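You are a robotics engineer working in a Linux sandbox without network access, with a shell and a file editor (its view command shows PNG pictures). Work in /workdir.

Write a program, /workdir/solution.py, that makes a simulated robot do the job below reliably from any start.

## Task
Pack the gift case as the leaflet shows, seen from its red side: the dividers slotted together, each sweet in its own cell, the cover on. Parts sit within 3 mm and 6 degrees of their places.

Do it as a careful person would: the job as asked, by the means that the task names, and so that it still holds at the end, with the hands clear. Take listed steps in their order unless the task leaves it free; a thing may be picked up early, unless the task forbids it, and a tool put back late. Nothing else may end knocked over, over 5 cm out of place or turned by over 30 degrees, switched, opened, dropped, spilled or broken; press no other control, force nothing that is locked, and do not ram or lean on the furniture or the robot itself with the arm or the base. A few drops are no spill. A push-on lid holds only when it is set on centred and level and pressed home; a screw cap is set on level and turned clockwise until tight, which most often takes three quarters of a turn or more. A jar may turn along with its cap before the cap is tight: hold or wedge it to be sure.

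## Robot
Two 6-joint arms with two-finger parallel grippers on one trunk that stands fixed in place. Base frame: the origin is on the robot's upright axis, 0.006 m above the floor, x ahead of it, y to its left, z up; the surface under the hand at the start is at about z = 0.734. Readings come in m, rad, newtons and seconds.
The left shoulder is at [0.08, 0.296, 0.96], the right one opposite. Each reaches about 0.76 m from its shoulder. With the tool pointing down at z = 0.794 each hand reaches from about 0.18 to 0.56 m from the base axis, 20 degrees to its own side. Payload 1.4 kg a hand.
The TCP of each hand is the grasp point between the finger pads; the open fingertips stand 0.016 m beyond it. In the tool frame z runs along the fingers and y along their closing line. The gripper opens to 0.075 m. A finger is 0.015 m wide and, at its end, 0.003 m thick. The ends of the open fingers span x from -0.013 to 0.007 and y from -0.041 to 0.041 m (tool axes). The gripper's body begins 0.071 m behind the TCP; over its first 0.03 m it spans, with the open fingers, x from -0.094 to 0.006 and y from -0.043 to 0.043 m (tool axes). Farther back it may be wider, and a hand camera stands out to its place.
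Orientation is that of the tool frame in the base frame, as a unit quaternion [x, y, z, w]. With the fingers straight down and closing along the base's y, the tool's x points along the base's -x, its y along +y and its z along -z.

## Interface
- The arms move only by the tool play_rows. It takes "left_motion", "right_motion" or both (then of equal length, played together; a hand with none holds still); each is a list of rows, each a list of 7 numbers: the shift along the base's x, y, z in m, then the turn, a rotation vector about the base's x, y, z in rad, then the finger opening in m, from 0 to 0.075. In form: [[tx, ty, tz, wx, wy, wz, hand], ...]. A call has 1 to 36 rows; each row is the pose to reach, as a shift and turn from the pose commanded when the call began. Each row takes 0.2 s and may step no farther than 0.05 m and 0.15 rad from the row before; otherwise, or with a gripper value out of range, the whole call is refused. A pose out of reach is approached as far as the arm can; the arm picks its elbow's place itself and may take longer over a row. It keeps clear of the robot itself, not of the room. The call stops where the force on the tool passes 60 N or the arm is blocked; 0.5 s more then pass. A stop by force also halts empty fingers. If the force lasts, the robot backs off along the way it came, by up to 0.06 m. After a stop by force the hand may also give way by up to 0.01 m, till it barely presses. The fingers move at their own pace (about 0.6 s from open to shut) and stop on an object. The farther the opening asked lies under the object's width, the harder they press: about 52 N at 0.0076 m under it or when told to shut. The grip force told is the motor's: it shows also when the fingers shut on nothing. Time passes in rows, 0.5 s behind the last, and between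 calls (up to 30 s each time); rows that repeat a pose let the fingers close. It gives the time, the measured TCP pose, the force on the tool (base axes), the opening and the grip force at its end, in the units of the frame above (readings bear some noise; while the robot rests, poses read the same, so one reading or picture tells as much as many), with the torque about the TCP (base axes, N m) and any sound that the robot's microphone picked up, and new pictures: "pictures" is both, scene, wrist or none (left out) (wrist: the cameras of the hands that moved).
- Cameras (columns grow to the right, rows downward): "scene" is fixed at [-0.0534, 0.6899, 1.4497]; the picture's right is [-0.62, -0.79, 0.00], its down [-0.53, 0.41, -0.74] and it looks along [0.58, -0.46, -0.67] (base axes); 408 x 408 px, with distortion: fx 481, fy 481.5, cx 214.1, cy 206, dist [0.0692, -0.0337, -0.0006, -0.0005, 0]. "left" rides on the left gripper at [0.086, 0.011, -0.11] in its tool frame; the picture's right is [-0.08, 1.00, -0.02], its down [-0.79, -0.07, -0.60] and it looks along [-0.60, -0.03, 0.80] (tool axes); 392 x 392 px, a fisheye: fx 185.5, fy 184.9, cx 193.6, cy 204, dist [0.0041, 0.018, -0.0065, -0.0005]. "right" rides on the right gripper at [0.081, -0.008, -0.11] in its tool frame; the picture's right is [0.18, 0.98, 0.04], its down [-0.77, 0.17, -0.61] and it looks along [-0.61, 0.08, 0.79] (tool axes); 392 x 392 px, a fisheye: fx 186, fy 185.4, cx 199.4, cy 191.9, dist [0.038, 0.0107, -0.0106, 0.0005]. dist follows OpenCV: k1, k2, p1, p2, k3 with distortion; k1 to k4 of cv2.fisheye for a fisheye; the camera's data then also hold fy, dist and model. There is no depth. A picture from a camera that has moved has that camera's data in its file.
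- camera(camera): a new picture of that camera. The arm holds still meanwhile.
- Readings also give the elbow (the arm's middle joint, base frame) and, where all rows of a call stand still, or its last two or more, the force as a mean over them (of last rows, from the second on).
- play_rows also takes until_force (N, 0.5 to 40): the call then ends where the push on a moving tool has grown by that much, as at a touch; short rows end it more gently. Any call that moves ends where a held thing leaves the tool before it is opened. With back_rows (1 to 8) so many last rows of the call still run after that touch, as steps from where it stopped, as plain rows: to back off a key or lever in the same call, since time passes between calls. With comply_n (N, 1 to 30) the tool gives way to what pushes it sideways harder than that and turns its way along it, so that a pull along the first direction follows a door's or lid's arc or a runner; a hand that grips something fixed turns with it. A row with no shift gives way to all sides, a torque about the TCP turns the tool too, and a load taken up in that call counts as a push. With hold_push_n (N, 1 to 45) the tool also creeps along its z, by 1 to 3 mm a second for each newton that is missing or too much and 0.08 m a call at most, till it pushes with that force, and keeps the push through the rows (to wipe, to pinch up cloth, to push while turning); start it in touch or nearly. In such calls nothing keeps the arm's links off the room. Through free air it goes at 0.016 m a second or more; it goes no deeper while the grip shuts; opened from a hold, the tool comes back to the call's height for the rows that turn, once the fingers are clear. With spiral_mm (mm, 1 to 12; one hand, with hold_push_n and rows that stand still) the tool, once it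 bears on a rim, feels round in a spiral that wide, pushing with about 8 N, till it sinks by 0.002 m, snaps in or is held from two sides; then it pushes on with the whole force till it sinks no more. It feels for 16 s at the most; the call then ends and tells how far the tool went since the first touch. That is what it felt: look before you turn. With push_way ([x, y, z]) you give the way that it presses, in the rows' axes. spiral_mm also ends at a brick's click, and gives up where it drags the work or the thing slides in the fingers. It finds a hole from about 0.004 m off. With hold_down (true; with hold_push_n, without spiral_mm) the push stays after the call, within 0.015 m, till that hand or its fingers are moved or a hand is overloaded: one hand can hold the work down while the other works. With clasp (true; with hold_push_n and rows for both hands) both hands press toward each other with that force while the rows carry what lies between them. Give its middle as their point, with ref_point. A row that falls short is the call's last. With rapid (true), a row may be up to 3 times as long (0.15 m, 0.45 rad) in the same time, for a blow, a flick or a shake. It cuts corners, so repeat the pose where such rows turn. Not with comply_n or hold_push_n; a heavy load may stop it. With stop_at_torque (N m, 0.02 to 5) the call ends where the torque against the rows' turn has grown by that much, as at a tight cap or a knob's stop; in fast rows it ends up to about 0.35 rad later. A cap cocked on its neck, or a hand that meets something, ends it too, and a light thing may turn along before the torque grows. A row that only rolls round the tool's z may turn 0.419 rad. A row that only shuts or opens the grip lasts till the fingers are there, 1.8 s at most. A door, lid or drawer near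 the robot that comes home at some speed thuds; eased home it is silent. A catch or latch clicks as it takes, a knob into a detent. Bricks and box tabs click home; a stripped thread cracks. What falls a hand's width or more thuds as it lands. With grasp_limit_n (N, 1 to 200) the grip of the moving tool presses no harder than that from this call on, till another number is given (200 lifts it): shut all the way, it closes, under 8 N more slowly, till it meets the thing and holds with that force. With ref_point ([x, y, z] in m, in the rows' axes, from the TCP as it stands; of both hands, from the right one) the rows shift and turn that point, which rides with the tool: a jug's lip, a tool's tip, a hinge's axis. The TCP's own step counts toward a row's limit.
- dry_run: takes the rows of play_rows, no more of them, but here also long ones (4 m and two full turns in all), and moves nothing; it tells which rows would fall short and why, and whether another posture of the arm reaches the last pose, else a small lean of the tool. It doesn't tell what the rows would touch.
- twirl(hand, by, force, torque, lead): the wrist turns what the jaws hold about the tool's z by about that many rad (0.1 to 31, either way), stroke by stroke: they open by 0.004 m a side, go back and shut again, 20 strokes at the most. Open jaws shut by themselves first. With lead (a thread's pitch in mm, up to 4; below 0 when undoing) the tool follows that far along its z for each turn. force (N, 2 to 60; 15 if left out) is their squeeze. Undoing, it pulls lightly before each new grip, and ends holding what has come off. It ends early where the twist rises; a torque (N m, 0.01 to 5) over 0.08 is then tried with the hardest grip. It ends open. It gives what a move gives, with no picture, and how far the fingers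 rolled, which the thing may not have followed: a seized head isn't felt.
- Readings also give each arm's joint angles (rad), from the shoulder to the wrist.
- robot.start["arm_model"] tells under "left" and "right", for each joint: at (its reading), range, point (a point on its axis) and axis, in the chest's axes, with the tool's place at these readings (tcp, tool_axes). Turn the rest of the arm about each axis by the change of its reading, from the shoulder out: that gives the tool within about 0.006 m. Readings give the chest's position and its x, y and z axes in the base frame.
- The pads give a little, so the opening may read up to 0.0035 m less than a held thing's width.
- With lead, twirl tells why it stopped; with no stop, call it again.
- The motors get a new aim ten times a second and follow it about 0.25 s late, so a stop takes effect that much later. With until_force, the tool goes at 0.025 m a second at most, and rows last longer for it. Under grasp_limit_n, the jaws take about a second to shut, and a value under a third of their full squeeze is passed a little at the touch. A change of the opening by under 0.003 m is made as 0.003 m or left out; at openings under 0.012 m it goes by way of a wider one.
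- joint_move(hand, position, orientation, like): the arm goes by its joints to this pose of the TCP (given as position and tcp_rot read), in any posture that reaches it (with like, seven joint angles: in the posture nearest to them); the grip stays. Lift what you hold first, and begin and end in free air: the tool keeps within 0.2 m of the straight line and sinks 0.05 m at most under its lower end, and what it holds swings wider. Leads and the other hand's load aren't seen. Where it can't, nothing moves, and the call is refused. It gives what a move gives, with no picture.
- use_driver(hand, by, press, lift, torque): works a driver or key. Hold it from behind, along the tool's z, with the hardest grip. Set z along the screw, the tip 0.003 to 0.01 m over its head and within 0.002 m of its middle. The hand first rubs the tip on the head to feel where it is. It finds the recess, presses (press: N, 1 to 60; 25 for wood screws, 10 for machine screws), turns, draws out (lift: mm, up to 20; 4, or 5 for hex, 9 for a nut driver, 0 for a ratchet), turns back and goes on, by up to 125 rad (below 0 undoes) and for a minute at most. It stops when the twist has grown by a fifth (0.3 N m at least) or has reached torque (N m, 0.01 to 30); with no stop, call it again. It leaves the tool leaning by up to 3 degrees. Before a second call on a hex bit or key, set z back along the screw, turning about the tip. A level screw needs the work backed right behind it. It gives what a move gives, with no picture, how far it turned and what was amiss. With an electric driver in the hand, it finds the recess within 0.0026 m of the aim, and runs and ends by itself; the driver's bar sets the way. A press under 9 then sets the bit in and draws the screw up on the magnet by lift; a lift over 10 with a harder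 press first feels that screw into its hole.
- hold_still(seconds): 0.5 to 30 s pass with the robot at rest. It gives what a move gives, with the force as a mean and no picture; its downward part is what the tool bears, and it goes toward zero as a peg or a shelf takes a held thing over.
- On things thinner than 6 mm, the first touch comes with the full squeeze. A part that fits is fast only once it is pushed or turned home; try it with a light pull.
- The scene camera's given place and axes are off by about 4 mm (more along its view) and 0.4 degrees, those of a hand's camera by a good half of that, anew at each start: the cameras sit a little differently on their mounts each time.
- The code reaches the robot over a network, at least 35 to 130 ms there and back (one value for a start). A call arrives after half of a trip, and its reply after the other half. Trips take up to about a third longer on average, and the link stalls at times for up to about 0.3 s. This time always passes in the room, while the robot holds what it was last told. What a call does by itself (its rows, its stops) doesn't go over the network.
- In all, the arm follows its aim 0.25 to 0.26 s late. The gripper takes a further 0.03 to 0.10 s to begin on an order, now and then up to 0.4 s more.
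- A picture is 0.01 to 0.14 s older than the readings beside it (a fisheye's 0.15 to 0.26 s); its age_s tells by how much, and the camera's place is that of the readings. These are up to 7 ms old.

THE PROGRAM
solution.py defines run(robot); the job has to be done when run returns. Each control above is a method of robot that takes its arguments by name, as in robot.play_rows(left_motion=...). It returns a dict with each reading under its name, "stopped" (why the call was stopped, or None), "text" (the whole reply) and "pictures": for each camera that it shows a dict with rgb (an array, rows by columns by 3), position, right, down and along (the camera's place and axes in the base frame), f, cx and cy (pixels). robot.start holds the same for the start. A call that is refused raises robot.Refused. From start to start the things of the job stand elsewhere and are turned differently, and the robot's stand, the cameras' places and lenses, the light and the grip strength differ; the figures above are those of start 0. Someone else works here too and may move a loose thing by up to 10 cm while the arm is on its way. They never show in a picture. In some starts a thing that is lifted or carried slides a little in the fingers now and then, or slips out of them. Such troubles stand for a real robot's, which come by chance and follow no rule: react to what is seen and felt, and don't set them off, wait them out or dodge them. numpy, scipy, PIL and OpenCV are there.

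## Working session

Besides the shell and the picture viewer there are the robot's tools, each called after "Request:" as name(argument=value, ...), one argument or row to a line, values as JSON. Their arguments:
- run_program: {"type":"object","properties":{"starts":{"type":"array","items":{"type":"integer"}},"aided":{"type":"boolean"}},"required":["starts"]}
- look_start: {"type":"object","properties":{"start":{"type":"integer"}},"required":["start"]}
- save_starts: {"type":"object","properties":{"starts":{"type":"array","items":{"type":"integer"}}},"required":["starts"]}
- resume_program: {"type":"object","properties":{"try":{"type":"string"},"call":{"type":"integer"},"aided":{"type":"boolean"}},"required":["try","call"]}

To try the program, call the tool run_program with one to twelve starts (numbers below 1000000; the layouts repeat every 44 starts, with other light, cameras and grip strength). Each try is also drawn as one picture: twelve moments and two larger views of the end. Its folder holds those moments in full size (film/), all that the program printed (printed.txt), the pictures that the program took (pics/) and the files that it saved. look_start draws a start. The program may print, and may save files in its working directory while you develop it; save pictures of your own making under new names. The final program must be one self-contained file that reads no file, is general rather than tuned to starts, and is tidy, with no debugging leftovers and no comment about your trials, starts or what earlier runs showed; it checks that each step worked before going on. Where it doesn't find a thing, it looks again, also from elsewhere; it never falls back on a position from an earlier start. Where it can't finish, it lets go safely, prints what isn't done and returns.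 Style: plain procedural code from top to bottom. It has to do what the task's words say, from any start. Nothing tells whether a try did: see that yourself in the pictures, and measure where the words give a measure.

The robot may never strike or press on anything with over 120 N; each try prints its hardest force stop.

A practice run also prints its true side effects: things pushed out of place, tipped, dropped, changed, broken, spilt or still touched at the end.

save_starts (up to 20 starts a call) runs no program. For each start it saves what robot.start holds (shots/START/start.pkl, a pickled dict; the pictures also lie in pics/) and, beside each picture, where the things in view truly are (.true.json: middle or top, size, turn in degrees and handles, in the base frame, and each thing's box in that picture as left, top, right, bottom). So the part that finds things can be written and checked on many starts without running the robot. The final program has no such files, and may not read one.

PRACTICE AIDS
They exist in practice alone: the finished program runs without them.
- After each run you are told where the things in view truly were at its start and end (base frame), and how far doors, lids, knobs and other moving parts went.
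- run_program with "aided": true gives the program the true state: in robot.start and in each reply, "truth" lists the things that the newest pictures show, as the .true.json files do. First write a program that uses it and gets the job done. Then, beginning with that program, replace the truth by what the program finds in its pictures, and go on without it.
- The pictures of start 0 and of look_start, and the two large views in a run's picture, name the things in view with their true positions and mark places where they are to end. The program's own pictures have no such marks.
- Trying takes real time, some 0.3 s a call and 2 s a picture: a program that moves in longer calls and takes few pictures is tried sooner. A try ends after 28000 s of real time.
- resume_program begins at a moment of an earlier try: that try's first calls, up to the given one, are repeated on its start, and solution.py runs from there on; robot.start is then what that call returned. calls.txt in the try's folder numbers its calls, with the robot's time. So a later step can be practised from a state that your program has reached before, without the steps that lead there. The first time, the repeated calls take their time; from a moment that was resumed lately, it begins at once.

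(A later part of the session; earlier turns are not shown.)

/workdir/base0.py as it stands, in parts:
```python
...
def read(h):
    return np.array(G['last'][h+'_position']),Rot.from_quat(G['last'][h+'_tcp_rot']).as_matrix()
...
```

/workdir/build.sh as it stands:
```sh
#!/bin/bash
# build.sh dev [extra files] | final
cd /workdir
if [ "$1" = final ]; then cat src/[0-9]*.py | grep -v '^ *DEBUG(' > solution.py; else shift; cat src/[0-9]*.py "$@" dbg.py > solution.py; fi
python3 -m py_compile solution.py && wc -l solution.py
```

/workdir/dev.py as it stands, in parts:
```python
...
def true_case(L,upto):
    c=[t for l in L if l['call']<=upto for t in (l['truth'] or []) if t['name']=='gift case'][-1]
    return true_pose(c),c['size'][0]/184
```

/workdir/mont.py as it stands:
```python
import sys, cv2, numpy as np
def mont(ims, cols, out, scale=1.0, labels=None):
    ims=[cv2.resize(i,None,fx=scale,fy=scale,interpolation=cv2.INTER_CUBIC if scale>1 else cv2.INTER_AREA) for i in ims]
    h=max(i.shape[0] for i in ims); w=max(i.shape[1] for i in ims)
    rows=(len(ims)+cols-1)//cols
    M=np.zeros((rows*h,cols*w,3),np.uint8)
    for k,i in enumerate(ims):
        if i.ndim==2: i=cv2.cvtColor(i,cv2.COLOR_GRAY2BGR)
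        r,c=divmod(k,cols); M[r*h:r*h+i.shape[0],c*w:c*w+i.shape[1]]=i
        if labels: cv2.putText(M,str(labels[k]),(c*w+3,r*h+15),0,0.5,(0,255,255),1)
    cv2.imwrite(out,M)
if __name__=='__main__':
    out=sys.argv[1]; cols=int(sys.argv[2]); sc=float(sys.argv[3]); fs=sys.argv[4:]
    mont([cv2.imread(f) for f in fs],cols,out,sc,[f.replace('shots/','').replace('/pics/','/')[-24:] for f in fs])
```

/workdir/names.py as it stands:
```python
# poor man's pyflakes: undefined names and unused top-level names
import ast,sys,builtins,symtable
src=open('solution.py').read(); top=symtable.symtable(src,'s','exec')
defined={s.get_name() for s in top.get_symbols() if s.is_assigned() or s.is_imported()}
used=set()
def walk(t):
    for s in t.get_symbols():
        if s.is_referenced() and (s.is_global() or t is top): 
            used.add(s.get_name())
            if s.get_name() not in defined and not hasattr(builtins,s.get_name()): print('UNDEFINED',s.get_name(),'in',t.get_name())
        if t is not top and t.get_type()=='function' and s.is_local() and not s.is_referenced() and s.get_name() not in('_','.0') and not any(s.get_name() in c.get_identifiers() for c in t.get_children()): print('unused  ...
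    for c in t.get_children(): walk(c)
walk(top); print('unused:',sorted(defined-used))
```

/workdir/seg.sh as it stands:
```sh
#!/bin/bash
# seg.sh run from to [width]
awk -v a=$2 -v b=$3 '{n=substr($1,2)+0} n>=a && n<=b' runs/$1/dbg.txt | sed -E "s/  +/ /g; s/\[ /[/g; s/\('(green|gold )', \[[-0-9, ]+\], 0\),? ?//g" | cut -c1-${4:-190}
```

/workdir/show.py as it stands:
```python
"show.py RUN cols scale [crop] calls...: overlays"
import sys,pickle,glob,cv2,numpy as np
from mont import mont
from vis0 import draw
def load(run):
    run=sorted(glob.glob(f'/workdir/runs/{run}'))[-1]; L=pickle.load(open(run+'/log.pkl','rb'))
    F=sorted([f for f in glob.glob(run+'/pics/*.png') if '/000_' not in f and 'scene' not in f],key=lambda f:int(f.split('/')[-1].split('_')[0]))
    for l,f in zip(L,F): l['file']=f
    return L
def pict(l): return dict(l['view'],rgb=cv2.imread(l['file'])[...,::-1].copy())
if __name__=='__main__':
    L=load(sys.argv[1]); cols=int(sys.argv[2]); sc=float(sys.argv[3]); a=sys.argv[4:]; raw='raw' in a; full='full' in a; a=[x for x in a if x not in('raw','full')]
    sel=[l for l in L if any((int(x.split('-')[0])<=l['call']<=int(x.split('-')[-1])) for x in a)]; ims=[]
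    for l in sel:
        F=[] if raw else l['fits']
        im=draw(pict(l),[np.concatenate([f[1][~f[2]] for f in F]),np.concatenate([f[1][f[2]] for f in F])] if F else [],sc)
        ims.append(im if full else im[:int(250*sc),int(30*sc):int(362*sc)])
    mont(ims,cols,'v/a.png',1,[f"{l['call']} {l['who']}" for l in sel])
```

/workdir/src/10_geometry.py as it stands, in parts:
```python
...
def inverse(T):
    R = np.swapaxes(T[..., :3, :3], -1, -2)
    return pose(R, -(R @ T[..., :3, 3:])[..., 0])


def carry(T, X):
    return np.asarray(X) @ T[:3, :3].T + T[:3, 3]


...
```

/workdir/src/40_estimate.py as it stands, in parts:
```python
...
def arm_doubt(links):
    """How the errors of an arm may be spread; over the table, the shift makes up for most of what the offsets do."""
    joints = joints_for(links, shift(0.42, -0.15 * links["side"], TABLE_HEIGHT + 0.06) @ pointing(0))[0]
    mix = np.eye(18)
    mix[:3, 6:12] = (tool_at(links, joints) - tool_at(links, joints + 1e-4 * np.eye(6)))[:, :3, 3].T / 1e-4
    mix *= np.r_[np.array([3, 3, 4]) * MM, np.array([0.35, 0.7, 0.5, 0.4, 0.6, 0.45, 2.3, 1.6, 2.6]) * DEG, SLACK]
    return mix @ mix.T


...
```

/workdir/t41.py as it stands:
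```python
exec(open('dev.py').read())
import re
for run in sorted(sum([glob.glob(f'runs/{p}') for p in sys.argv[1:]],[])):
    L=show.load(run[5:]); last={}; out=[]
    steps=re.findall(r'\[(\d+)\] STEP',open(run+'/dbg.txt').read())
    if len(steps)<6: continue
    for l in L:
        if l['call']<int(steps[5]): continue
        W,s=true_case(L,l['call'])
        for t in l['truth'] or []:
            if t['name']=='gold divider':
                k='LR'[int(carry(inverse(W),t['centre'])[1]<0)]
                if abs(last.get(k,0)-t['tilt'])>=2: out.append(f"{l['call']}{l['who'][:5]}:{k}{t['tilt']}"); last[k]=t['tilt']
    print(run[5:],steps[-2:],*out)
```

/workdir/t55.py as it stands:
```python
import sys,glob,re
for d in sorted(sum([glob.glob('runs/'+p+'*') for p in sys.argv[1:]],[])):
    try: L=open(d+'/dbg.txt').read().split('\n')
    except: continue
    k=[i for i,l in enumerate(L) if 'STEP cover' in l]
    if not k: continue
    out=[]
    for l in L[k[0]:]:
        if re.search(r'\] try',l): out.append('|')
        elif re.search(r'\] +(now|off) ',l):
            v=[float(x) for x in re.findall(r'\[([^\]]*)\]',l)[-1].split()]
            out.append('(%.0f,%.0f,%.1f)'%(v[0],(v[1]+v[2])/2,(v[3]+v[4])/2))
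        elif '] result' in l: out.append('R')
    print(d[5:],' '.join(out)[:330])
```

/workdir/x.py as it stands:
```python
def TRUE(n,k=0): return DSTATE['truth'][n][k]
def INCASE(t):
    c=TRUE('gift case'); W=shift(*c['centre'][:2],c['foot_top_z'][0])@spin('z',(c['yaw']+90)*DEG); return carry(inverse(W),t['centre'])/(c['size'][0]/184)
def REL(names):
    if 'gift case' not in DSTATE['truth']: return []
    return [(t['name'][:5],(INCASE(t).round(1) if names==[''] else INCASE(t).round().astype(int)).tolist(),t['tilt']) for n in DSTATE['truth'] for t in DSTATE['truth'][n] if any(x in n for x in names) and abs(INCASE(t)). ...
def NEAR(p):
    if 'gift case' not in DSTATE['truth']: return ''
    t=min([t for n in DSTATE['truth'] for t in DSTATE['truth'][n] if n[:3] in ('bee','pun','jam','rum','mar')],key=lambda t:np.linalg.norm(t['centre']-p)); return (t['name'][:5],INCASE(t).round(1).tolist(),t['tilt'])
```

```bash
cd /workdir && ./seg.sh 056_start41 1020 1077 175 | grep -v squeeze | sed 's/F \[.*\] w/w/' 
```

```text
[1020] mv l travel<take_sweet [555.2 22.9 811.6] lag [-1.7 0.2 -4.9] [2 8 2 0 5 4] w 0.0384 0.2 
[1021] mv l glide<take_sweet [558.8 23.8 795.3] lag [1. -0.8 4.2] [2 -1 -15 13 5 3] w 0.0384 0 
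[1022] fit case 0.7 489 [0.77 1.94 -0.78 -0.01 -0.31 0.32]
[1022] fit item 0.92 48 [-0.87 1.44 0.7 -0. -0. 0.01]
[1023] mv l steer<take_sweet [556.6 26.3 780.6] lag [-0.1 -0.2 2.9] [2 -8 5 1 6 3] w 0.0384 0.1 
[1024] mv l steer<take_sweet [556.7 25.2 778. ] lag [-0.4 -0.1 2.2] [1 -10 13 -6 3 4] w 0.0384 0.1 
[1025] mv l ease<take_sweet [558.7 25.2 762.2] lag [-0.2 -1.1 2.5] [3 0 -12 13 4 3] w 0.0384 0.1 
[1026] fit case 0.66 305 [1.83 2.51 0.37 0.01 -0.25 0.26]
[1026] fit item 0.89 28 [1.51 -1.13 -0.88 0.01 -0.01 -0. ]
[1027] mv l steer<take_sweet [557.6 25.3 758.4] lag [-0.3 -1.3 -0.3] [2 6 -12 8 0 5] w 0.0384 0 
[1028] mv l steer<take_sweet [557.4 25.8 757.6] lag [-0.4 -1.3 -3.4] [2 6 3 -10 -1 5] w 0.0384 0.1 
[1029] mv l steer<take_sweet [556.9 26. 759. ] lag [-0.7 -0.6 -5. ] [1 4 13 -19 -1 5] w 0.0384 0 
[1029] grasp [1.74 -0.01] -2.177
[1030] mv l grip<pinch [557.4 25.9 761.9] lag [-0.7 -1.1 -1.9] [2 3 2 -5 -1 5] w 0.0354 0 
[1031] mv l grip<pinch [559.3 25.8 765.6] lag [0.7 -1.6 1.8] [2 1 -9 4 2 5] w 0.0324 0.5 
[1037] mv l grip<pinch [558.1 26.5 762.7] lag [-0.3 -1. -1.2] [2 2 2 -5 3 5] w 0.0394 0.1 
[1038] mv l grip<pinch [558.1 26.5 762.7] lag [-0.3 -1. -1.2] [2 2 2 -5 3 5] w 0.0345 0.1 
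[1039] mv l grip<pinch [558.1 26.5 762.7] lag [-0.3 -1. -1.2] [2 2 2 -5 3 5] w 0.0315 0 
[1045] mv l steer<put_sweet [556.8 27. 763.5] lag [-0.3 -1. -3.5] [2 7 0 -7 3 5] w 0.0315 0.5 
[1046] mv l steer<put_sweet [556. 28.3 763.2] lag [-1.2 -0.1 -6.2] [1 14 -5 -1 2 5] w 0.0315 0.5 
[1047] mv l steer<put_sweet [556.7 28.1 767.1] lag [-1.7 -0.1 -4.8] [2 18 -20 16 2 5] w 0.0315 0.3 
[1053] fit held 0.68 22 [2.21 0.09 -1.36 0. -0. -0. ]
[1053] fit case 0.64 329 [1.1 1.21 -0.27 -0.05 -0.08 0.01]
[1054] mv l steer<put_sweet [556.7 28.8 765.6] lag [-2. 0.6 -4.9] [0 16 -16 16 -1 0] w 0.0315 0.5 
[1055] mv l steer<put_sweet [556.2 28.3 765.4] lag [-1.8 1.5 -5.3] [-1 7 6 -3 -1 -4] w 0.0315 0.5 
[1056] mv l steer<put_sweet [557.1 27.8 767.2] lag [-1.4 1. -3.5] [0 1 12 -8 0 -2] w 0.0315 0.7 
[1057] mv l steer<put_sweet [560. 27.1 770.3] lag [1. -0.3 1.2] [0 1 -7 3 -1 -1] w 0.0315 0 
[1063] mv l steer<put_sweet [557.1 28.2 766.7] lag [0.8 0.3 0.1] [-2 1 -3 0 -3 -1] w 0.0315 0.4 
[1064] mv l steer<put_sweet [557.2 28.1 766.8] lag [1. 0.3 0.1] [-2 2 -5 1 -3 1] w 0.0315 0.6 
[1065] mv l steer<put_sweet [557.2 28.1 766.8] lag [1.3 0.5 0.1] [-3 3 -6 1 -4 2] w 0.0315 1.2 
[1066] mv l steer<put_sweet [555.4 29.2 764.1] lag [-0.1 1.5 -2.7] [-3 3 5 -5 -1 2] w 0.0315 0 
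[1071] now [-2.17 0.23 1.16 0.01 0.24 0.11]
[1072] mv l grip<let_go [554.9 29.3 763. ] lag [-0.3 1.9 -3.8] [-3 2 10 -10 -2 1] w 0.0385 0.1 
[1073] mv l glide<rise [554.9 29.8 806.5] lag [-0.4 0.1 -6.4] [0 13 -2 -5 0 0] w 0.0385 0.1 
[1074] mv l travel<look_at [564.7 15.6 832. ] lag [1.1 -0.4 2.1] [-1 -11 16 -15 -4 -4] w 0.0385 0 
[1075] fit case 0.8 530 [-0.5 -1.44 0.5 -0.16 -0.31 0.02]
[1075] fit item 0.9 52 [-5.51 -0.94 0.24 0.01 -0. -0.01]
[1076] mv l travel<look_at [566.4 16.4 820.3] lag [0. -0.2 -1.6] [-1 20 -35 19 -5 -6] w 0.0385 0 
[1077] fit case 0.8 521 [0.07 -1.32 0.17 0.46 -0.34 -0.18]
[1077] fit item 0.9 40 [-0.34 -0.8 0.42 0.01 -0. 0. ]
[1077] places [54.5 -1.5 54.55 -1.8 ]
[1077] result (2, 1) 11 [54.5 -1.6 5.8] 2.237 ('punch', [53.9, -1.8, 18.0], 0)
[1077] plan left 2.807 [28. -34.1 -34.1] [0. 0. 0.]
```

```bash
cd /workdir && sed -i 's/0.45, 2.3, 1.6, 2.6\]/0.45, 2.8, 1.6, 2.6]/' src/40_estimate.py && ./build.sh dev x.py && python3 names.py | grep -v "unused local"
```

```text
1963 solution.py
unused: []
```

Request:
run_program(
  starts=[39,29,77,76,63,60],
  aided=true,
)

```text
start 39: the program ran to its end; ended at 1402 s after 839 calls; force stops 0; side effects: none; picture: runs/057_start39/film.png
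truly, at the start (base frame, m): green divider middle [0.463, -0.28, 0.762], turned -99.0 degrees; gold divider middle [0.52, -0.289, 0.762], turned -99.0 degrees; green divider middle [0.491, -0.285, 0.762], turned -99.0 degrees; gold divider middle [0.549, -0.294, 0.762], turned -99.0 degrees; beehive sweet middle [0.518, 0.259, 0.766], turned 172.0 degrees; punch cake middle [0.467, 0.272, 0.764], turned 155.0 degrees; jam biscuit middle [0.598, 0.26, 0.762], turned -145.0 degrees; rum ball middle [0.58, 0.191, 0.765], turned 2.0 degrees; marzipan dome middle [0.475, 0.13, 0.765], turned 32.0 degrees; punch cake middle [0.449, 0.219, 0.764], turned -13.0 degrees; jam biscuit middle [0.535, 0.154, 0.762], turned 80.0 degrees; rum ball middle [0.58, 0.14, 0.765], turned -152.0 degrees; beehive sweet middle [0.51, 0.204, 0.766], turned 54.0 degrees; clear cover middle [0.703, -0.352, 0.77], turned 18.0 degrees; divider rack middle [0.506, -0.287, 0.753], turned -99.0 degrees
truly, at the end (base frame, m): green divider middle [0.579, -0.04, 0.761], turned 91.0 degrees; gold divider middle [0.551, -0.014, 0.761], turned -180.0 degrees; green divider middle [0.524, -0.04, 0.761], turned 91.0 degrees; gold divider middle [0.552, -0.068, 0.761], turned -180.0 degrees; beehive sweet middle [0.497, -0.095, 0.766], turned 134.0 degrees; punch cake middle [0.553, -0.095, 0.765], turned 125.0 degrees; jam biscuit middle [0.496, 0.014, 0.763], turned 170.0 degrees; rum ball middle [0.551, 0.014, 0.766], turned -27.0 degrees; marzipan dome middle [0.552, -0.041, 0.765], turned 24.0 degrees; punch cake middle [0.607, -0.039, 0.765], turned -66.0 degrees; jam biscuit middle [0.607, -0.093, 0.763], turned 35.0 degrees; rum ball middle [0.498, -0.04, 0.766], turned 178.0 degrees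; beehive sweet middle [0.605, 0.014, 0.766], turned 31.0 degrees; clear cover middle [0.551, -0.04, 0.788], turned 91.0 degrees; divider rack middle [0.503, -0.287, 0.753], turned -100.0 degrees; sweets tray middle [0.527, 0.201, 0.751], turned -89.0 degrees

start 29: the program ran to its end; ended at 1081 s after 667 calls; force stops 0; side effects: none; picture: runs/057_start29/film.png
truly, at the start (base frame, m): green divider middle [0.348, -0.176, 0.757], turned -75.0 degrees; gold divider middle [0.404, -0.161, 0.756], turned -75.0 degrees; green divider middle [0.376, -0.169, 0.757], turned -75.0 degrees; gold divider middle [0.432, -0.154, 0.756], turned -75.0 degrees; beehive sweet middle [0.359, 0.437, 0.759], turned -149.0 degrees; punch cake middle [0.432, 0.364, 0.758], turned 94.0 degrees; jam biscuit middle [0.32, 0.466, 0.756], turned -98.0 degrees; rum ball middle [0.434, 0.305, 0.759], turned -29.0 degrees; marzipan dome middle [0.351, 0.292, 0.759], turned 88.0 degrees; punch cake middle [0.472, 0.418, 0.758], turned 147.0 degrees; jam biscuit middle [0.292, 0.328, 0.756], turned 10.0 degrees; rum ball middle [0.294, 0.389, 0.759], turned -137.0 degrees; beehive sweet middle [0.383, 0.354, 0.759], turned 62.0 degrees; clear cover middle [0.594, -0.114, 0.764], turned -84.0 degrees; sweets tray middle [0.377, 0.376, 0.745], turned -97.0 degrees; divider rack middle [0.39, -0.165, 0.747], turned -75.0 degrees
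truly, at the end (base frame, m): green divider middle [0.452, 0.11, 0.756], turned -88.0 degrees; gold divider middle [0.478, 0.138, 0.755], turned 2.0 degrees; green divider middle [0.506, 0.112, 0.756], turned -88.0 degrees; gold divider middle [0.48, 0.084, 0.756], turned 3.0 degrees; beehive sweet middle [0.426, 0.056, 0.76], turned 144.0 degrees; punch cake middle [0.533, 0.113, 0.759], turned 41.0 degrees; jam biscuit middle [0.535, 0.06, 0.757], turned 164.0 degrees; rum ball middle [0.477, 0.165, 0.76], turned -74.0 degrees; marzipan dome middle [0.478, 0.112, 0.759], turned 51.0 degrees; punch cake middle [0.48, 0.058, 0.759], turned 87.0 degrees; jam biscuit middle [0.422, 0.162, 0.757], turned 9.0 degrees; rum ball middle [0.424, 0.11, 0.76], turned 133.0 degrees; beehive sweet middle [0.531, 0.167, 0.76], turned 13.0 degrees; clear cover middle [0.479, 0.11, 0.782], turned -88.0 degrees; sweets tray middle [0.377, 0.376, 0.745], turned -97.0 degrees; divider rack middle [0.389, -0.165, 0.747], turned -75.0 degrees

start 77: the program ran to its end; ended at 1094 s after 670 calls; force stops 0; side effects: none; picture: runs/057_start77/film.png
truly, at the start (base frame, m): green divider middle [0.426, -0.168, 0.749], turned -66.0 degrees; gold divider middle [0.483, -0.143, 0.749], turned -66.0 degrees; green divider middle [0.454, -0.155, 0.749], turned -66.0 degrees; gold divider middle [0.511, -0.13, 0.749], turned -66.0 degrees; beehive sweet middle [0.456, 0.45, 0.752], turned -176.0 degrees; punch cake middle [0.584, 0.311, 0.75], turned 46.0 degrees; jam biscuit middle [0.586, 0.39, 0.748], turned 175.0 degrees; rum ball middle [0.513, 0.46, 0.751], turned -159.0 degrees; marzipan dome middle [0.536, 0.327, 0.751], turned -177.0 degrees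; punch cake middle [0.447, 0.397, 0.75], turned -107.0 degrees; jam biscuit middle [0.563, 0.467, 0.748], turned -51.0 degrees; rum ball middle [0.481, 0.307, 0.751], turned 136.0 degrees; beehive sweet middle [0.538, 0.38, 0.752], turned 115.0 degrees; clear cover middle [0.71, -0.175, 0.757], turned -178.0 degrees; divider rack middle [0.468, -0.149, 0.739], turned -66.0 degrees; gift case middle [0.545, 0.11, 0.747], turned -87.0 degrees
truly, at the end (base frame, m): green divider middle [0.575, 0.111, 0.748], turned -87.0 degrees; gold divider middle [0.544, 0.139, 0.748], turned 3.0 degrees; green divider middle [0.517, 0.108, 0.748], turned -87.0 degrees; gold divider middle [0.547, 0.081, 0.748], turned 2.0 degrees; beehive sweet middle [0.602, 0.17, 0.753], turned 154.0 degrees; punch cake middle [0.604, 0.112, 0.752], turned 17.0 degrees; jam biscuit middle [0.484, 0.165, 0.75], turned 168.0 degrees; rum ball middle [0.49, 0.107, 0.753], turned -174.0 degrees; marzipan dome middle [0.547, 0.109, 0.752], turned -177.0 degrees; punch cake middle [0.549, 0.052, 0.752], turned -159.0 degrees; jam biscuit middle [0.607, 0.054, 0.75], turned -96.0 degrees; rum ball middle [0.544, 0.168, 0.753], turned 136.0 degrees; beehive sweet middle [0.492, 0.049, 0.753], turned 108.0 degrees; clear cover middle [0.547, 0.109, 0.777], turned -177.0 degrees; sweets tray middle [0.521, 0.392, 0.736], turned -83.0 degrees

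start 76: the program ran to its end; ended at 1280 s after 740 calls; force stops 0; side effects: none; picture: runs/057_start76/film.png
truly, at the start (base frame, m): green divider middle [0.407, -0.278, 0.749], turned -85.0 degrees; gold divider middle [0.465, -0.273, 0.748], turned -85.0 degrees; green divider middle [0.436, -0.275, 0.749], turned -85.0 degrees; gold divider middle [0.495, -0.27, 0.748], turned -85.0 degrees; beehive sweet middle [0.452, 0.364, 0.751], turned 108.0 degrees; punch cake middle [0.329, 0.248, 0.75], turned -30.0 degrees; jam biscuit middle [0.338, 0.369, 0.748], turned 75.0 degrees; rum ball middle [0.47, 0.292, 0.751], turned -91.0 degrees; marzipan dome middle [0.393, 0.244, 0.75], turned 96.0 degrees; punch cake middle [0.448, 0.229, 0.75], turned -141.0 degrees; jam biscuit middle [0.31, 0.331, 0.748], turned -162.0 degrees; rum ball middle [0.386, 0.37, 0.751], turned -86.0 degrees; beehive sweet middle [0.396, 0.302, 0.751], turned 168.0 degrees; clear cover middle [0.624, -0.224, 0.756], turned -86.0 degrees; divider rack middle [0.451, -0.274, 0.739], turned -85.0 degrees; sweets tray middle [0.386, 0.31, 0.737], turned -96.0 degrees
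truly, at the end (base frame, m): green divider middle [0.508, 0.015, 0.748], turned -88.0 degrees; gold divider middle [0.479, 0.041, 0.747], turned -178.0 degrees; green divider middle [0.453, 0.012, 0.748], turned -88.0 degrees; gold divider middle [0.481, -0.013, 0.747], turned -178.0 degrees; beehive sweet middle [0.533, 0.071, 0.752], turned 56.0 degrees; punch cake middle [0.483, -0.042, 0.751], turned -53.0 degrees; jam biscuit middle [0.538, -0.039, 0.749], turned -7.0 degrees; rum ball middle [0.478, 0.067, 0.752], turned -128.0 degrees; marzipan dome middle [0.48, 0.013, 0.751], turned 65.0 degrees; punch cake middle [0.535, 0.016, 0.751], turned 174.0 degrees; jam biscuit middle [0.424, 0.067, 0.749], turned 131.0 degrees; rum ball middle [0.426, 0.013, 0.752], turned -138.0 degrees; beehive sweet middle [0.429, -0.042, 0.752], turned 129.0 degrees; clear cover middle [0.48, 0.012, 0.774], turned -88.0 degrees; sweets tray middle [0.386, 0.31, 0.737], turned -96.0 degrees; divider rack middle [0.45, -0.274, 0.739], turned -85.0 degrees

start 63: the program ran to its end; ended at 1594 s after 978 calls; force stops 0; side effects: none; picture: runs/057_start63/film.png
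truly, at the start (base frame, m): green divider middle [0.343, -0.287, 0.766], turned -119.0 degrees; gold divider middle [0.398, -0.318, 0.766], turned -119.0 degrees; green divider middle [0.371, -0.302, 0.766], turned -119.0 degrees; gold divider middle [0.426, -0.333, 0.766], turned -119.0 degrees; beehive sweet middle [0.542, 0.154, 0.769], turned -74.0 degrees; punch cake middle [0.57, 0.261, 0.767], turned 129.0 degrees; jam biscuit middle [0.419, 0.327, 0.765], turned 53.0 degrees; rum ball middle [0.554, 0.307, 0.768], turned 139.0 degrees; marzipan dome middle [0.475, 0.25, 0.768], turned 39.0 degrees; punch cake middle [0.412, 0.259, 0.767], turned 23.0 degrees; jam biscuit middle [0.443, 0.162, 0.765], turned 113.0 degrees; rum ball middle [0.491, 0.338, 0.768], turned -111.0 degrees; beehive sweet middle [0.492, 0.151, 0.769], turned 38.0 degrees; clear cover middle [0.637, -0.335, 0.774], turned -118.0 degrees; divider rack middle [0.385, -0.31, 0.755], turned -119.0 degrees; gift case middle [0.516, -0.046, 0.763], turned -86.0 degrees
truly, at the end (base frame, m): green divider middle [0.546, -0.043, 0.765], turned 94.0 degrees; gold divider middle [0.518, -0.076, 0.765], turned -176.0 degrees; green divider middle [0.486, -0.047, 0.765], turned -86.0 degrees; gold divider middle [0.514, -0.016, 0.765], turned -176.0 degrees; beehive sweet middle [0.571, 0.017, 0.77], turned -82.0 degrees; punch cake middle [0.521, -0.104, 0.769], turned 130.0 degrees; jam biscuit middle [0.453, 0.011, 0.767], turned 8.0 degrees; rum ball middle [0.513, 0.013, 0.77], turned 94.0 degrees; marzipan dome middle [0.516, -0.045, 0.769], turned 11.0 degrees; punch cake middle [0.575, -0.042, 0.769], turned -37.0 degrees; jam biscuit middle [0.58, -0.102, 0.767], turned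 60.0 degrees; rum ball middle [0.458, -0.05, 0.77], turned -156.0 degrees; beehive sweet middle [0.46, -0.108, 0.77], turned 6.0 degrees; clear cover middle [0.516, -0.045, 0.794], turned -86.0 degrees; divider rack middle [0.378, -0.306, 0.755], turned -122.0 degrees; sweets tray middle [0.494, 0.244, 0.753], turned -91.0 degrees

start 60: the program ran to its end; ended at 1305 s after 737 calls; force stops 0; side effects: none; picture: runs/057_start60/film.png
truly, at the start (base frame, m): green divider middle [0.301, -0.204, 0.75], turned -96.0 degrees; gold divider middle [0.361, -0.209, 0.75], turned -96.0 degrees; green divider middle [0.331, -0.206, 0.75], turned -96.0 degrees; gold divider middle [0.39, -0.212, 0.75], turned -96.0 degrees; beehive sweet middle [0.42, 0.403, 0.753], turned 17.0 degrees; punch cake middle [0.435, 0.283, 0.751], turned 60.0 degrees; jam biscuit middle [0.366, 0.408, 0.749], turned 9.0 degrees; rum ball middle [0.359, 0.264, 0.752], turned 25.0 degrees; marzipan dome middle [0.507, 0.242, 0.752], turned 111.0 degrees; punch cake middle [0.363, 0.346, 0.751], turned 147.0 degrees; jam biscuit middle [0.425, 0.342, 0.749], turned 96.0 degrees; rum ball middle [0.483, 0.376, 0.752], turned -142.0 degrees; beehive sweet middle [0.488, 0.32, 0.753], turned 28.0 degrees; clear cover middle [0.628, -0.275, 0.758], turned -79.0 degrees; sweets tray middle [0.431, 0.326, 0.738], turned -88.0 degrees; divider rack middle [0.346, -0.208, 0.74], turned -96.0 degrees
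truly, at the end (base frame, m): green divider middle [0.543, 0.029, 0.749], turned -93.0 degrees; gold divider middle [0.517, 0.059, 0.749], turned -3.0 degrees; green divider middle [0.487, 0.033, 0.749], turned -93.0 degrees; gold divider middle [0.513, 0.003, 0.749], turned 176.0 degrees; beehive sweet middle [0.574, 0.083, 0.754], turned -35.0 degrees; punch cake middle [0.572, 0.027, 0.753], turned 23.0 degrees; jam biscuit middle [0.464, 0.09, 0.751], turned -6.0 degrees; rum ball middle [0.519, 0.086, 0.754], turned -5.0 degrees; marzipan dome middle [0.515, 0.03, 0.753], turned 81.0 degrees; punch cake middle [0.513, -0.025, 0.753], turned 94.0 degrees; jam biscuit middle [0.568, -0.027, 0.751], turned 59.0 degrees; rum ball middle [0.46, 0.034, 0.754], turned 173.0 degrees; beehive sweet middle [0.457, -0.021, 0.754], turned -9.0 degrees; clear cover middle [0.516, 0.031, 0.776], turned -3.0 degrees; sweets tray middle [0.431, 0.326, 0.738], turned -88.0 degrees; divider rack middle [0.345, -0.208, 0.74], turned -96.0 degrees
```

```bash
cd /workdir; cp -r src bak/src_057; python3 final.py 057 | cut -c1-250; python3 t55.py 056 057 | cut -c1-200; python3 t41.py '05[67]*' | cut -c1-260; cat final.py; grep -h cpu runs/057*/dbg.txt
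```

```text
057_start29 [30, 35, 37, 32, 31, 142, 142, 134, 46, 38] 0.9 0.9 0.9 0.9 1.0 1.0 1.1 1.2 1.6 grz16t0 grz16t0 goz15t0 goz16t4 ([1.0, -1.1, 42.6], 0)
057_start39 [29, 33, 67, 31, 34, 231, 214, 118, 45, 37] 0.4 0.5 0.7 0.7 0.9 1.0 1.1 1.4 1.6 grz14t0 grz14t0 goz14t0 goz14t0 ([-1.0, 0.0, 42.4], 0)
057_start60 [31, 37, 51, 45, 34, 149, 204, 102, 50, 34] 0.5 0.5 0.5 0.7 0.7 0.8 0.8 1.2 1.5 grz15t0 grz15t0 goz15t0 goz15t0 ([0.0, -0.0, 42.5], 0)
057_start63 [31, 34, 35, 46, 47, 189, 261, 223, 79, 33] 0.4 0.4 0.9 1.3 1.3 1.3 1.3 1.7 2.2 grz15t0 grz15t0 goz15t0 goz15t0 ([-0.9, 1.0, 42.5], 0)
057_start76 [31, 32, 35, 35, 30, 183, 156, 154, 50, 34] 0.4 0.9 1.0 1.3 1.3 1.4 1.7 1.8 2.0 goz14t0 goz14t0 grz15t0 grz15t0 ([-1.1, -1.0, 42.1], 0)
057_start77 [30, 36, 51, 36, 34, 134, 101, 166, 44, 38] 0.0 0.1 0.9 1.0 1.0 1.3 1.4 1.5 2.1 goz14t5 goz14t0 grz14t0 grz14t0 ([1.0, -0.1, 42.6], 0)
056_start29 R R R R R R R R R R R R R
056_start33 R R R R R R R R R R R | | (1,2,8.9) (0,-0,-0.1) (-2,-1,-2.7) R
056_start35 R | | (4,4,10.8) (4,4,7.7) (3,3,7.3) (-4,-2,0.0) (-5,-3,-3.1) R
056_start41 R | | (4,1,11.8) (-1,-1,-0.3) (-3,-1,-3.1) R
056_start43 R | | (-1,0,2.7) (-2,-1,-2.1) (-3,-1,-4.2) R
057_start29 R | | (2,2,10.1) (-2,-0,0.7) (-4,-2,-4.8) R
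057_start39 R | | (1,-1,5.3) (0,2,-0.5) (-1,4,-4.7) R
057_start60 R | | (0,0,5.0) (-1,1,-1.0) (-2,2,-2.9) R
057_start63 R | | (0,-0,5.0) (-1,0,0.3) (-4,1,-3.5) R
057_start76 R | | (0,0,5.2) (-1,-1,-1.5) (-2,-2,-3.5) R
057_start77 R | | (-1,-1,2.9) (-1,-1,-0.4) (-3,-3,-3.0) R
056_start29 ['646', '690']
056_start33 ['785', '829'] 290look_:R3 311watch:R6 384look_:L2 399watch:L4 516look_:L0 559watch:R4
056_start35 ['510', '554']
056_start39 ['194', '841'] 281look_:R3 450look_:L6 472watch:L0 472watch:R0 895look_:L6 917watch:L2 917watch:R4
056_start41 ['922', '1201'] 438watch:L2 560watch:L0
056_start43 ['591', '638']
057_start29 ['583', '629'] 219watch:R5
057_start39 ['757', '802']
057_start60 ['653', '703']
057_start63 ['866', '945'] 420look_:R2 975look_:R0
057_start76 ['656', '706']
057_start77 ['588', '632'] 284watch:L5
import re,sys,glob,ast,numpy as np
for pat in sys.argv[1:]:
  for run in sorted(glob.glob(f'runs/{pat}*')):
    txt=open(run+'/dbg.txt').read()
    m=re.search(r'END (.*)',txt)
    steps=[int(x) for x in re.findall(r'\[(\d+)\] (?:STEP|END)',txt)]
    if not m: print(run,'no END'); continue
    T=ast.literal_eval(m.group(1)); sw=[];dv=[];cv=None
    for n,p,t in T:
        p=np.array(p,float)
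        if n[:3] in('bee','pun','jam','rum','mar'):
            o=(p[:2]+28.1)%56.2-28.1; sw.append(f'{np.hypot(*o):.1f}'+(f't{t}' if t>2 else ''))
        elif n[:2] in('gr','go'): dv.append(f'{n[:2]}z{p[2]:.0f}t{t}')
        elif n[:2]=='cl': cv=(p.tolist(),t)
    print(run[5:],np.diff(steps).tolist(),' '.join(sorted(sw)),' '.join(dv),cv)
[667] cpu 51.18
[839] cpu 53.51
[737] cpu 50.99
[978] cpu 61.62
[740] cpu 52.09
[670] cpu 49.03
```

```bash
cd /workdir && ./seg.sh 057_start29 186 236 150 | grep -v squeeze | sed 's/F \[.*\] w/w/; s/lag \[[^]]*\]//' ; cat t41.py
```

```text
[186] mv l travel<put_sweet [532.4 64.1 828.3]  [0 -13 16 -11 5 5] w 0.0337 3.1 
[187] mv l glide<put_sweet [531.8 63.5 814.8]  [-1 -4 -5 11 4 2] w 0.0337 2.7 
[188] fit held 0.91 97 [-2.54 0. 2.36 0.01 0.06 -0. ]
[188] fit case 0.56 626 [0.97 -0.55 -1.3 -0.47 -0.06 -0.22]
[189] mv l steer<put_sweet [531.8 62.1 802.7]  [0 -4 -4 9 5 5] w 0.0337 3 
[190] mv l ease<put_sweet [532.6 61.5 782.5]  [0 -8 -1 4 5 5] w 0.0337 3 
[191] fit held 0.91 97 [-2.22 0.08 1.71 -0. 0. -0. ]
[191] fit case 0.57 630 [0.08 -0.87 -0.59 -0.17 0.01 0.09]
[192] mv l steer<put_sweet [532.9 61.9 778.8]  [0 -10 3 -1 5 3] w 0.0337 2.8 
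[193] mv l steer<put_sweet [532.6 61.9 776. ]  [-3 0 -12 10 6 3] w 0.0337 3.1 
[193] now [0.22 0.2 1.12 -0.06 0.3 0.01]
[194] mv l grip<let_go [532.5 62.1 775.6]  [-2 1 -11 8 6 2] w 0.0388 0.1 
[195] mv l glide<rise [530.4 62.9 820.9]  [0 2 13 -7 -1 1] w 0.0388 0 
[196] mv l travel<look_at [553.1 44.4 843.1]  [-1 -13 15 -10 -3 -1] w 0.0388 0 
[197] fit case 0.65 548 [0.59 -1.28 -0.2 -0.04 0.18 -0.08]
[197] fit item 1 94 [-1.18 1.41 2.3 0.04 0.02 0.04]
[198] mv l travel<look_at [557.7 61.4 833.5]  [-2 -1 7 -4 -6 -6] w 0.0388 0 
[199] fit case 0.75 687 [0.4 0.76 0.09 0.25 0.29 0.34]
[199] fit item 0.91 108 [-0.86 -0.12 2.15 0.05 0.09 0.02]
[199] places [56.5 -54.7 56.72 -54.44]
[199] result (2, 2) 12 [56.6 -54.6 5.8] 1.602 ('jam b', [57.4, -54.0, 16.6], 0)
[199] plan left 1.641 [20. -42.95 -42.95] [0. 0. 0.]
[200] mv l travel<take_sweet [532.5 61.7 830.4]  [3 5 -5 5 8 2] w 0.0388 0.1 
[201] mv l glide<take_sweet [533.9 62.3 812.1]  [3 -8 -6 9 9 3] w 0.0388 0.1 
[202] fit case 0.58 640 [-0.23 0. -1.1 -0.21 0.1 -0.1 ]
[202] fit item 0.79 117 [-1.3 0.94 1.63 0.04 0.03 0.01]
[203] mv l steer<take_sweet [532.2 62.9 795.9]  [2 -4 -7 13 7 5] w 0.0388 0.1 
[204] mv l ease<take_sweet [534.4 62.2 777.8]  [3 -5 -4 5 7 2] w 0.0388 0.1 
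[205] fit case 0.57 633 [-0.39 0.09 -0.34 -0.05 0.02 0. ]
[205] fit item 0.83 82 [-0.28 0.09 0.02 0.02 -0.01 0.01]
[206] mv l steer<take_sweet [533. 62.7 776. ]  [3 -1 -8 9 5 -1] w 0.0388 0 
[207] mv l steer<take_sweet [533.1 62.8 776.1]  [2 2 -11 11 4 -5] w 0.0388 0.1 
[208] mv l steer<take_sweet [532.8 62.7 775.6]  [2 5 -12 11 3 -4] w 0.0388 0 
[208] grasp [0.78 -0.28] -1.389
[209] mv l grip<pinch [531.6 64. 772.7]  [0 4 2 1 -1 -3] w 0.0357 0.1 
[210] mv l grip<pinch [531.5 64. 772.5]  [1 5 2 0 1 -2] w 0.0337 3.8 
[216] mv l steer<put_sweet [530.9 64.3 773.3]  [0 8 5 -2 0 -4] w 0.0337 4 
[217] mv l steer<put_sweet [531.9 63.7 776.2]  [-1 10 0 3 0 -4] w 0.0337 4 
[218] mv l steer<put_sweet [531.5 63.1 776.3]  [-1 11 -3 5 1 -2] w 0.0337 4 
[219] fit held 0.94 79 [-0.78 0.14 0.86 -0.02 0.01 -0. ]
[219] fit case 0.61 598 [-0.24 -0.38 0.16 -0.52 0. -0.1 ]
[220] mv l steer<put_sweet [532. 62.5 776.7]  [-1 7 -1 4 0 0] w 0.0337 4 
[221] mv l steer<put_sweet [532.6 62.3 776.7]  [-2 5 -3 3 1 1] w 0.0337 4.2 
[222] mv l steer<put_sweet [530.8 63.3 775.5]  [-2 2 1 3 3 -1] w 0.0337 4.1 
[223] mv l steer<put_sweet [531.4 62.9 774.9]  [-2 0 4 0 2 -1] w 0.0337 4.3 
[223] now [-0.1 0.39 2.72 0.08 -0.07 0.03]
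[224] mv l grip<let_go [532.1 62.6 776.5]  [-2 2 -5 8 2 -1] w 0.0388 0 
[225] mv l glide<rise [529.7 63.8 819.7]  [-1 4 19 -15 1 0] w 0.0388 0 
[226] mv l travel<look_at [554.8 44.3 844.3]  [-3 5 -19 8 -6 -3] w 0.0388 0 
[227] fit case 0.63 626 [0.01 -0.5 -0.06 -0.48 0.37 -0.11]
[227] fit item 0.96 94 [-1.02 0.59 2.38 0.03 0.03 0.01]
[228] mv l travel<look_at [558.2 60.6 836. ]  [0 2 -8 9 -2 -3] w 0.0388 0 
[229] fit case 0.77 683 [-0.04 -0.04 -0.62 0.05 0.07 0.61]
[229] fit item 0.94 107 [-0.53 0.17 1.47 0.12 0.01 0.02]
[229] places [56.68 -55.22 56.92 -54.88]
[229] result (2, 2) 12 [56.8 -55.1 5.8] 1.237 ('jam b', [57.4, -55.1, 16.6], 0)
[230] mv l travel<look_at [472.8 364.5 828.9]  [3 5 0 3 6 3] w 0.0388 0.1 
[231] sweet 10 0.9729 [3.77 -1.92]
[231] sweet 10 0.9609 [3.75 -1.84]
[231] sweet 11 0.9327 [1.91 0. ]
[231] sweet 11 0.9262 [-0.01 0.06]
[231] sweet 13 0.9999 [-1.94 0. ]
[231] sweet 14 0.8815 [-1.99 -1.91]
[231] fit item 1 28 [-1.15 -0.63 2.38 -0. 0.02 0. ]
[231] plan left 0.7369 [20. 9.6 -42.9] [0. 0. 0.]
[232] mv l travel<take_sweet [428.6 363.2 828.9]  [2 5 -1 1 5 1] w 0.0456 0.2 
[233] mv l glide<take_sweet [431.1 363.5 809. ]  [3 -6 -8 8 5 2] w 0.0456 0 
[234] fit item 0.86 49 [-1.28 -0.27 1.73 0.04 -0.02 -0.01]
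[235] mv l steer<take_sweet [428.9 363.7 794.5]  [1 -4 -4 2 6 3] w 0.0456 0 
[236] mv l ease<take_sweet [427. 363. 776.]  [0 -4 -3 8 4 -3] w 0.0456 0 
exec(open('dev.py').read())
import re
for run in sorted(sum([glob.glob(f'runs/{p}') for p in sys.argv[1:]],[])):
    L=show.load(run[5:]); last={}; out=[]
    steps=re.findall(r'\[(\d+)\] STEP',open(run+'/dbg.txt').read())
    if len(steps)<6: continue
    for l in L:
        if l['call']<int(steps[5]): continue
        W,s=true_case(L,l['call'])
        for t in l['truth'] or []:
            if t['name']=='gold divider':
                k='LR'[int(carry(inverse(W),t['centre'])[1]<0)]
                if abs(last.get(k,0)-t['tilt'])>=2: out.append(f"{l['call']}{l['who'][:5]}:{k}{t['tilt']}"); last[k]=t['tilt']
    print(run[5:],steps[-2:],*out)
```

```bash
cd /workdir && cat > t60.py <<'EOF'
exec(open('dev.py').read())
import re,collections
E=[];S=collections.Counter()
for run in sorted(sum([glob.glob(f'runs/{p}') for p in sys.argv[1:]],[])):
    try: L=pickle.load(open(run+'/log.pkl','rb')); txt=open(run+'/dbg.txt').read()
    except: continue
    steps=re.findall(r'\[(\d+)\] STEP',txt)
    if len(steps)<6: continue
    seen=set(); last={}
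    for l in L:
        if l['call']<int(steps[5]) or l['who']!='look_at' or not l['truth']: continue
        W,s=true_case(L,l['call'])
        for t in l['truth']:
            if t['name']=='gold divider':
                p=carry(inverse(W),t['centre'])/s
                if p[2]<17.5: seen.add((p[1]<0,t['tilt'])); last[p[1]<0]=(t['tilt'],p.round(1).tolist())
    S.update(t for _,t in seen); E+=[(v,run[5:]) for v in last.values()]
print(sorted(S.items())); print(len(E),collections.Counter(e[0][0] for e in E)); 
for e in sorted(E)[::-1][:16]: print(e)
EOF
python3 t60.py '03*' '04*' '05*'; sed -n 28,75p src/20_models.py; sed -n '/^def divider_solids/,/^def /p;/^def sweet_solids/,/^def /p;/^def fingertip_solids/,$p' src/20_models.py
```

```text
[(0, 109), (1, 32), (2, 17), (3, 13), (4, 17), (5, 11), (6, 11)]
110 Counter({0: 93, 1: 6, 4: 4, 5: 3, 2: 2, 3: 1, 6: 1})
((6, [-0.5, 28.1, 15.6]), '048_start3')
((5, [-0.4, 29.1, 14.5]), '057_start77')
((5, [-1.5, 27.9, 15.1]), '055_start17')
((5, [-1.9, -28.3, 15.1]), '042_start42')
((4, [1.1, -28.1, 15.6]), '057_start29')
((4, [-0.5, -26.9, 14.5]), '056_start39')
((4, [-0.5, -27.1, 14.5]), '056_start33')
((4, [-1.0, -27.7, 15.4]), '055_start32')
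((3, [-0.4, 29.0, 15.0]), '046_start10')
((2, [-0.5, 29.0, 14.5]), '055_start39')
((2, [-0.5, 27.9, 14.5]), '056_start39')
((1, [1.5, -28.3, 15.2]), '048_start16')
((1, [0.5, -27.8, 15.3]), '036_start9')
((1, [0.5, -28.1, 14.6]), '048_start3')
((1, [0.1, 28.5, 15.8]), '046_start23')
((1, [-0.0, -29.0, 15.5]), '036_start36')
CASE_INNER, CASE_OUTER, CASE_FLOOR, CASE_STEP, CASE_TOP = 82.9, 92.0, 5.8, 18.3, 27.1
CELL = 56.2
DIVIDER_LENGTH = {GREEN: 169.5, GOLD: 164.0, OTHER: 176.0}
DIVIDER_HEIGHT, DIVIDER_THICKNESS, NOTCH = 20.2, 3.0, 4.0
DIVIDER_SEATS = [(GREEN, shift(CELL / 2, 0, CASE_FLOOR) @ spin("z", np.pi / 2)),
                 (GREEN, shift(-CELL / 2, 0, CASE_FLOOR) @ spin("z", np.pi / 2)),
                 (GOLD, shift(0, CELL / 2, CASE_FLOOR)), (GOLD, shift(0, -CELL / 2, CASE_FLOOR))]
TRAY_FLOOR, SWEET_RADIUS, SWEET_HEIGHT = 4.0, 17.9, 30.0
COVER_PLATE, COVER_TOP, KNOB, COVER_SEAT = 27.0, 47.5, 12.8, 19.2
RACK_SIZE, RACK_SLOTS, RACK_SEAT = (112.5, 201.0, 12.0), (-45.2, -15.1, 15.1, 45.2), 6.0
FINGERTIP = 16 * MM


def box(x, y, z):
    return np.array([[a, b, c] for a in x for b in y for c in z], float)


def lathe(profile, sides=16):
    """Corners of the round solid with this profile of radii and heights."""
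    angles = np.arange(sides) * 2 * np.pi / sides
    return np.array([[r * np.cos(a), r * np.sin(a), z] for r, z in profile for a in angles])


def make_model(solids, spacing=4.0, around=TABLE):
    """Bounding planes and edge points of convex solids, each given as its corners and its material."""
    planes, points, tangents = [], [], []
    for corners, material in solids:
        sides = np.unique(ConvexHull(corners).equations.round(5), axis=0)
        planes.append(sides * [1, 1, 1, MM])
        touches = (np.abs(corners @ sides[:, :3].T + sides[:, 3]) < 0.01).astype(int)
        for i, j in zip(*np.nonzero(np.triu(touches @ touches.T >= 2, 1))):
            edge = corners[j] - corners[i]
            count = int(np.linalg.norm(edge) / spacing) + 1 if material not in (ANYTHING, OTHER, CLUTTER) else 0
            points.append(corners[i] + (np.arange(count)[:, None] + 0.5) / max(count, 1) * edge)
            tangents.append(np.tile(unit(edge), (count, 1)))
    most = max(map(len, planes))
    points, first = np.unique(np.concatenate(points).round(3), axis=0, return_index=True)
    return {"planes": np.array([np.resize(p, (most, 4)) for p in planes]),
            "materials": np.array([material for _, material in solids]), "around": around,
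            "points": points * MM, "tangents": np.concatenate(tangents)[first]}


def placed(solids, T):
    """The solids moved by a pose whose shift is in mm."""
    return [(carry(T, corners), material) for corners, material in solids]


def mitred_walls(profile, materials):
def divider_solids(material):
    """A divider along x, its origin in the middle of its lower edge; green is notched above, gold below."""
    end, half, thick = DIVIDER_LENGTH[material] / 2, DIVIDER_HEIGHT / 2, (-DIVIDER_THICKNESS / 2, DIVIDER_THICKNESS / 2)
    whole, notched = ((0, half), (half, 2 * half)) if material == GREEN else ((half, 2 * half), (0, half))
    near, far = (CELL - NOTCH) / 2, (CELL + NOTCH) / 2
    pieces = [box(x, thick, notched) for x in ((-end, -far), (-near, near), (far, end))]
    return [(corners, material) for corners in pieces + [box((-end, end), thick, whole)]]


def slot_pose(slot):
def sweet_solids(kind):
    """The part of a sweet that tells its kind, and its cup or base."""
    arc = np.radians([-25, 0, 20, 40, 60, 80])
    parts = {BEEHIVE: [([(17.8, 0.8), (17.5, 5.9), (15.6, 12.9), (11.8, 20.9), (7, 26.9), (3.5, 30)], BEEHIVE)],
             PUNCH: [([(15.6, 10), (15.6, 22.4), (14.1, 23.9)], PUNCH), ([(14.8, 0), (16.8, 11)], CUP)],
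             JAM: [([(9.15, 15), (9.15, 21.5)], JAM), ([(17.05, 10.2), (17.05, 13)], JAM),
                   ([(16.2, 0), (17, 3), (17, 18.45), (15.95, 21.45)], CUP)],
             RUM: [(zip(13.6 * np.cos(arc), 14.8 + 14.3 * np.sin(arc)), RUM), ([(15, 0), (17.05, 13.8)], CUP)],
             MARZIPAN: [(zip(16.3 * np.cos(arc), 14.5 + 15.4 * np.sin(arc)), MARZIPAN), ([(15, 0), (17.9, 11.3)], CUP)]}[kind]
    return [(lathe(profile), material) for profile, material in parts]


def cover_solids():
def fingertip_solids(opening):
    """The ends of both fingers in tool axes; the opening is in mm."""
    tip = np.r_[box((6, -4.4), (0, 2.65), [15]), box((6, -30), (0, 7.5), [-12])] + [0, opening / 2, 0]
    return [(tip * [1, s, 1], FINGER) for s in (1, -1)] + [(box((-40, 7), (-50, 50), (-14, -11.5)), OTHER)]


def hand_solids(opening):
    """Corners of the fingers and the gripper's body in tool axes (m)."""
    tip = [[6, 0, 16], [6, 3, 16], [-7, 0, 16], [-7, 3, 16]]
    waist = [[6, 1.5, -15], [6, 8, -15], [-36, 1.5, -15], [-36, 8, -15]]
    root = [[6, 4, -69], [6, 24, -49], [6, 24, -69], [-60, 3, -39], [-60, 18, -39], [-60, 4, -69], [-60, 24, -69]]
    finger = [np.array(tip + waist), np.array(waist + root), box((-95, -60), (4, 24), (-69, -48))]
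    solids = [(part * MM + [0, opening / 2, 0]) * [1, s, 1] for part in finger for s in (1, -1)]
    return solids + [box((-95, 6), (-50, 50), (-90, -63)) * MM, box((-75, -14), (-33, 33), (-190, -90)) * MM]
```

```bash
cd /workdir && ls runs/057_start60 runs/057_start60/film; ls runs/057_start60/pics | tail -4; tail -3 runs/057_start60/calls.txt | cut -c1-200
```

```text
runs/057_start60:
calls.txt
dbg.txt
film
film.png
log.pkl
mov.pkl
pics
printed.txt
solution.py

runs/057_start60/film:
00_0s.png
01_42s.png
02_100s.png
03_148s.png
04_210s.png
05_304s.png
06_474s.png
07_652s.png
08_846s.png
09_990s.png
10_1159s.png
11_1305s.png
791_left.json
791_left.png
793_left.json
793_left.png
735 1297.6 s play_rows
736 1297.7 s camera
737 1305.4 s play_rows
```

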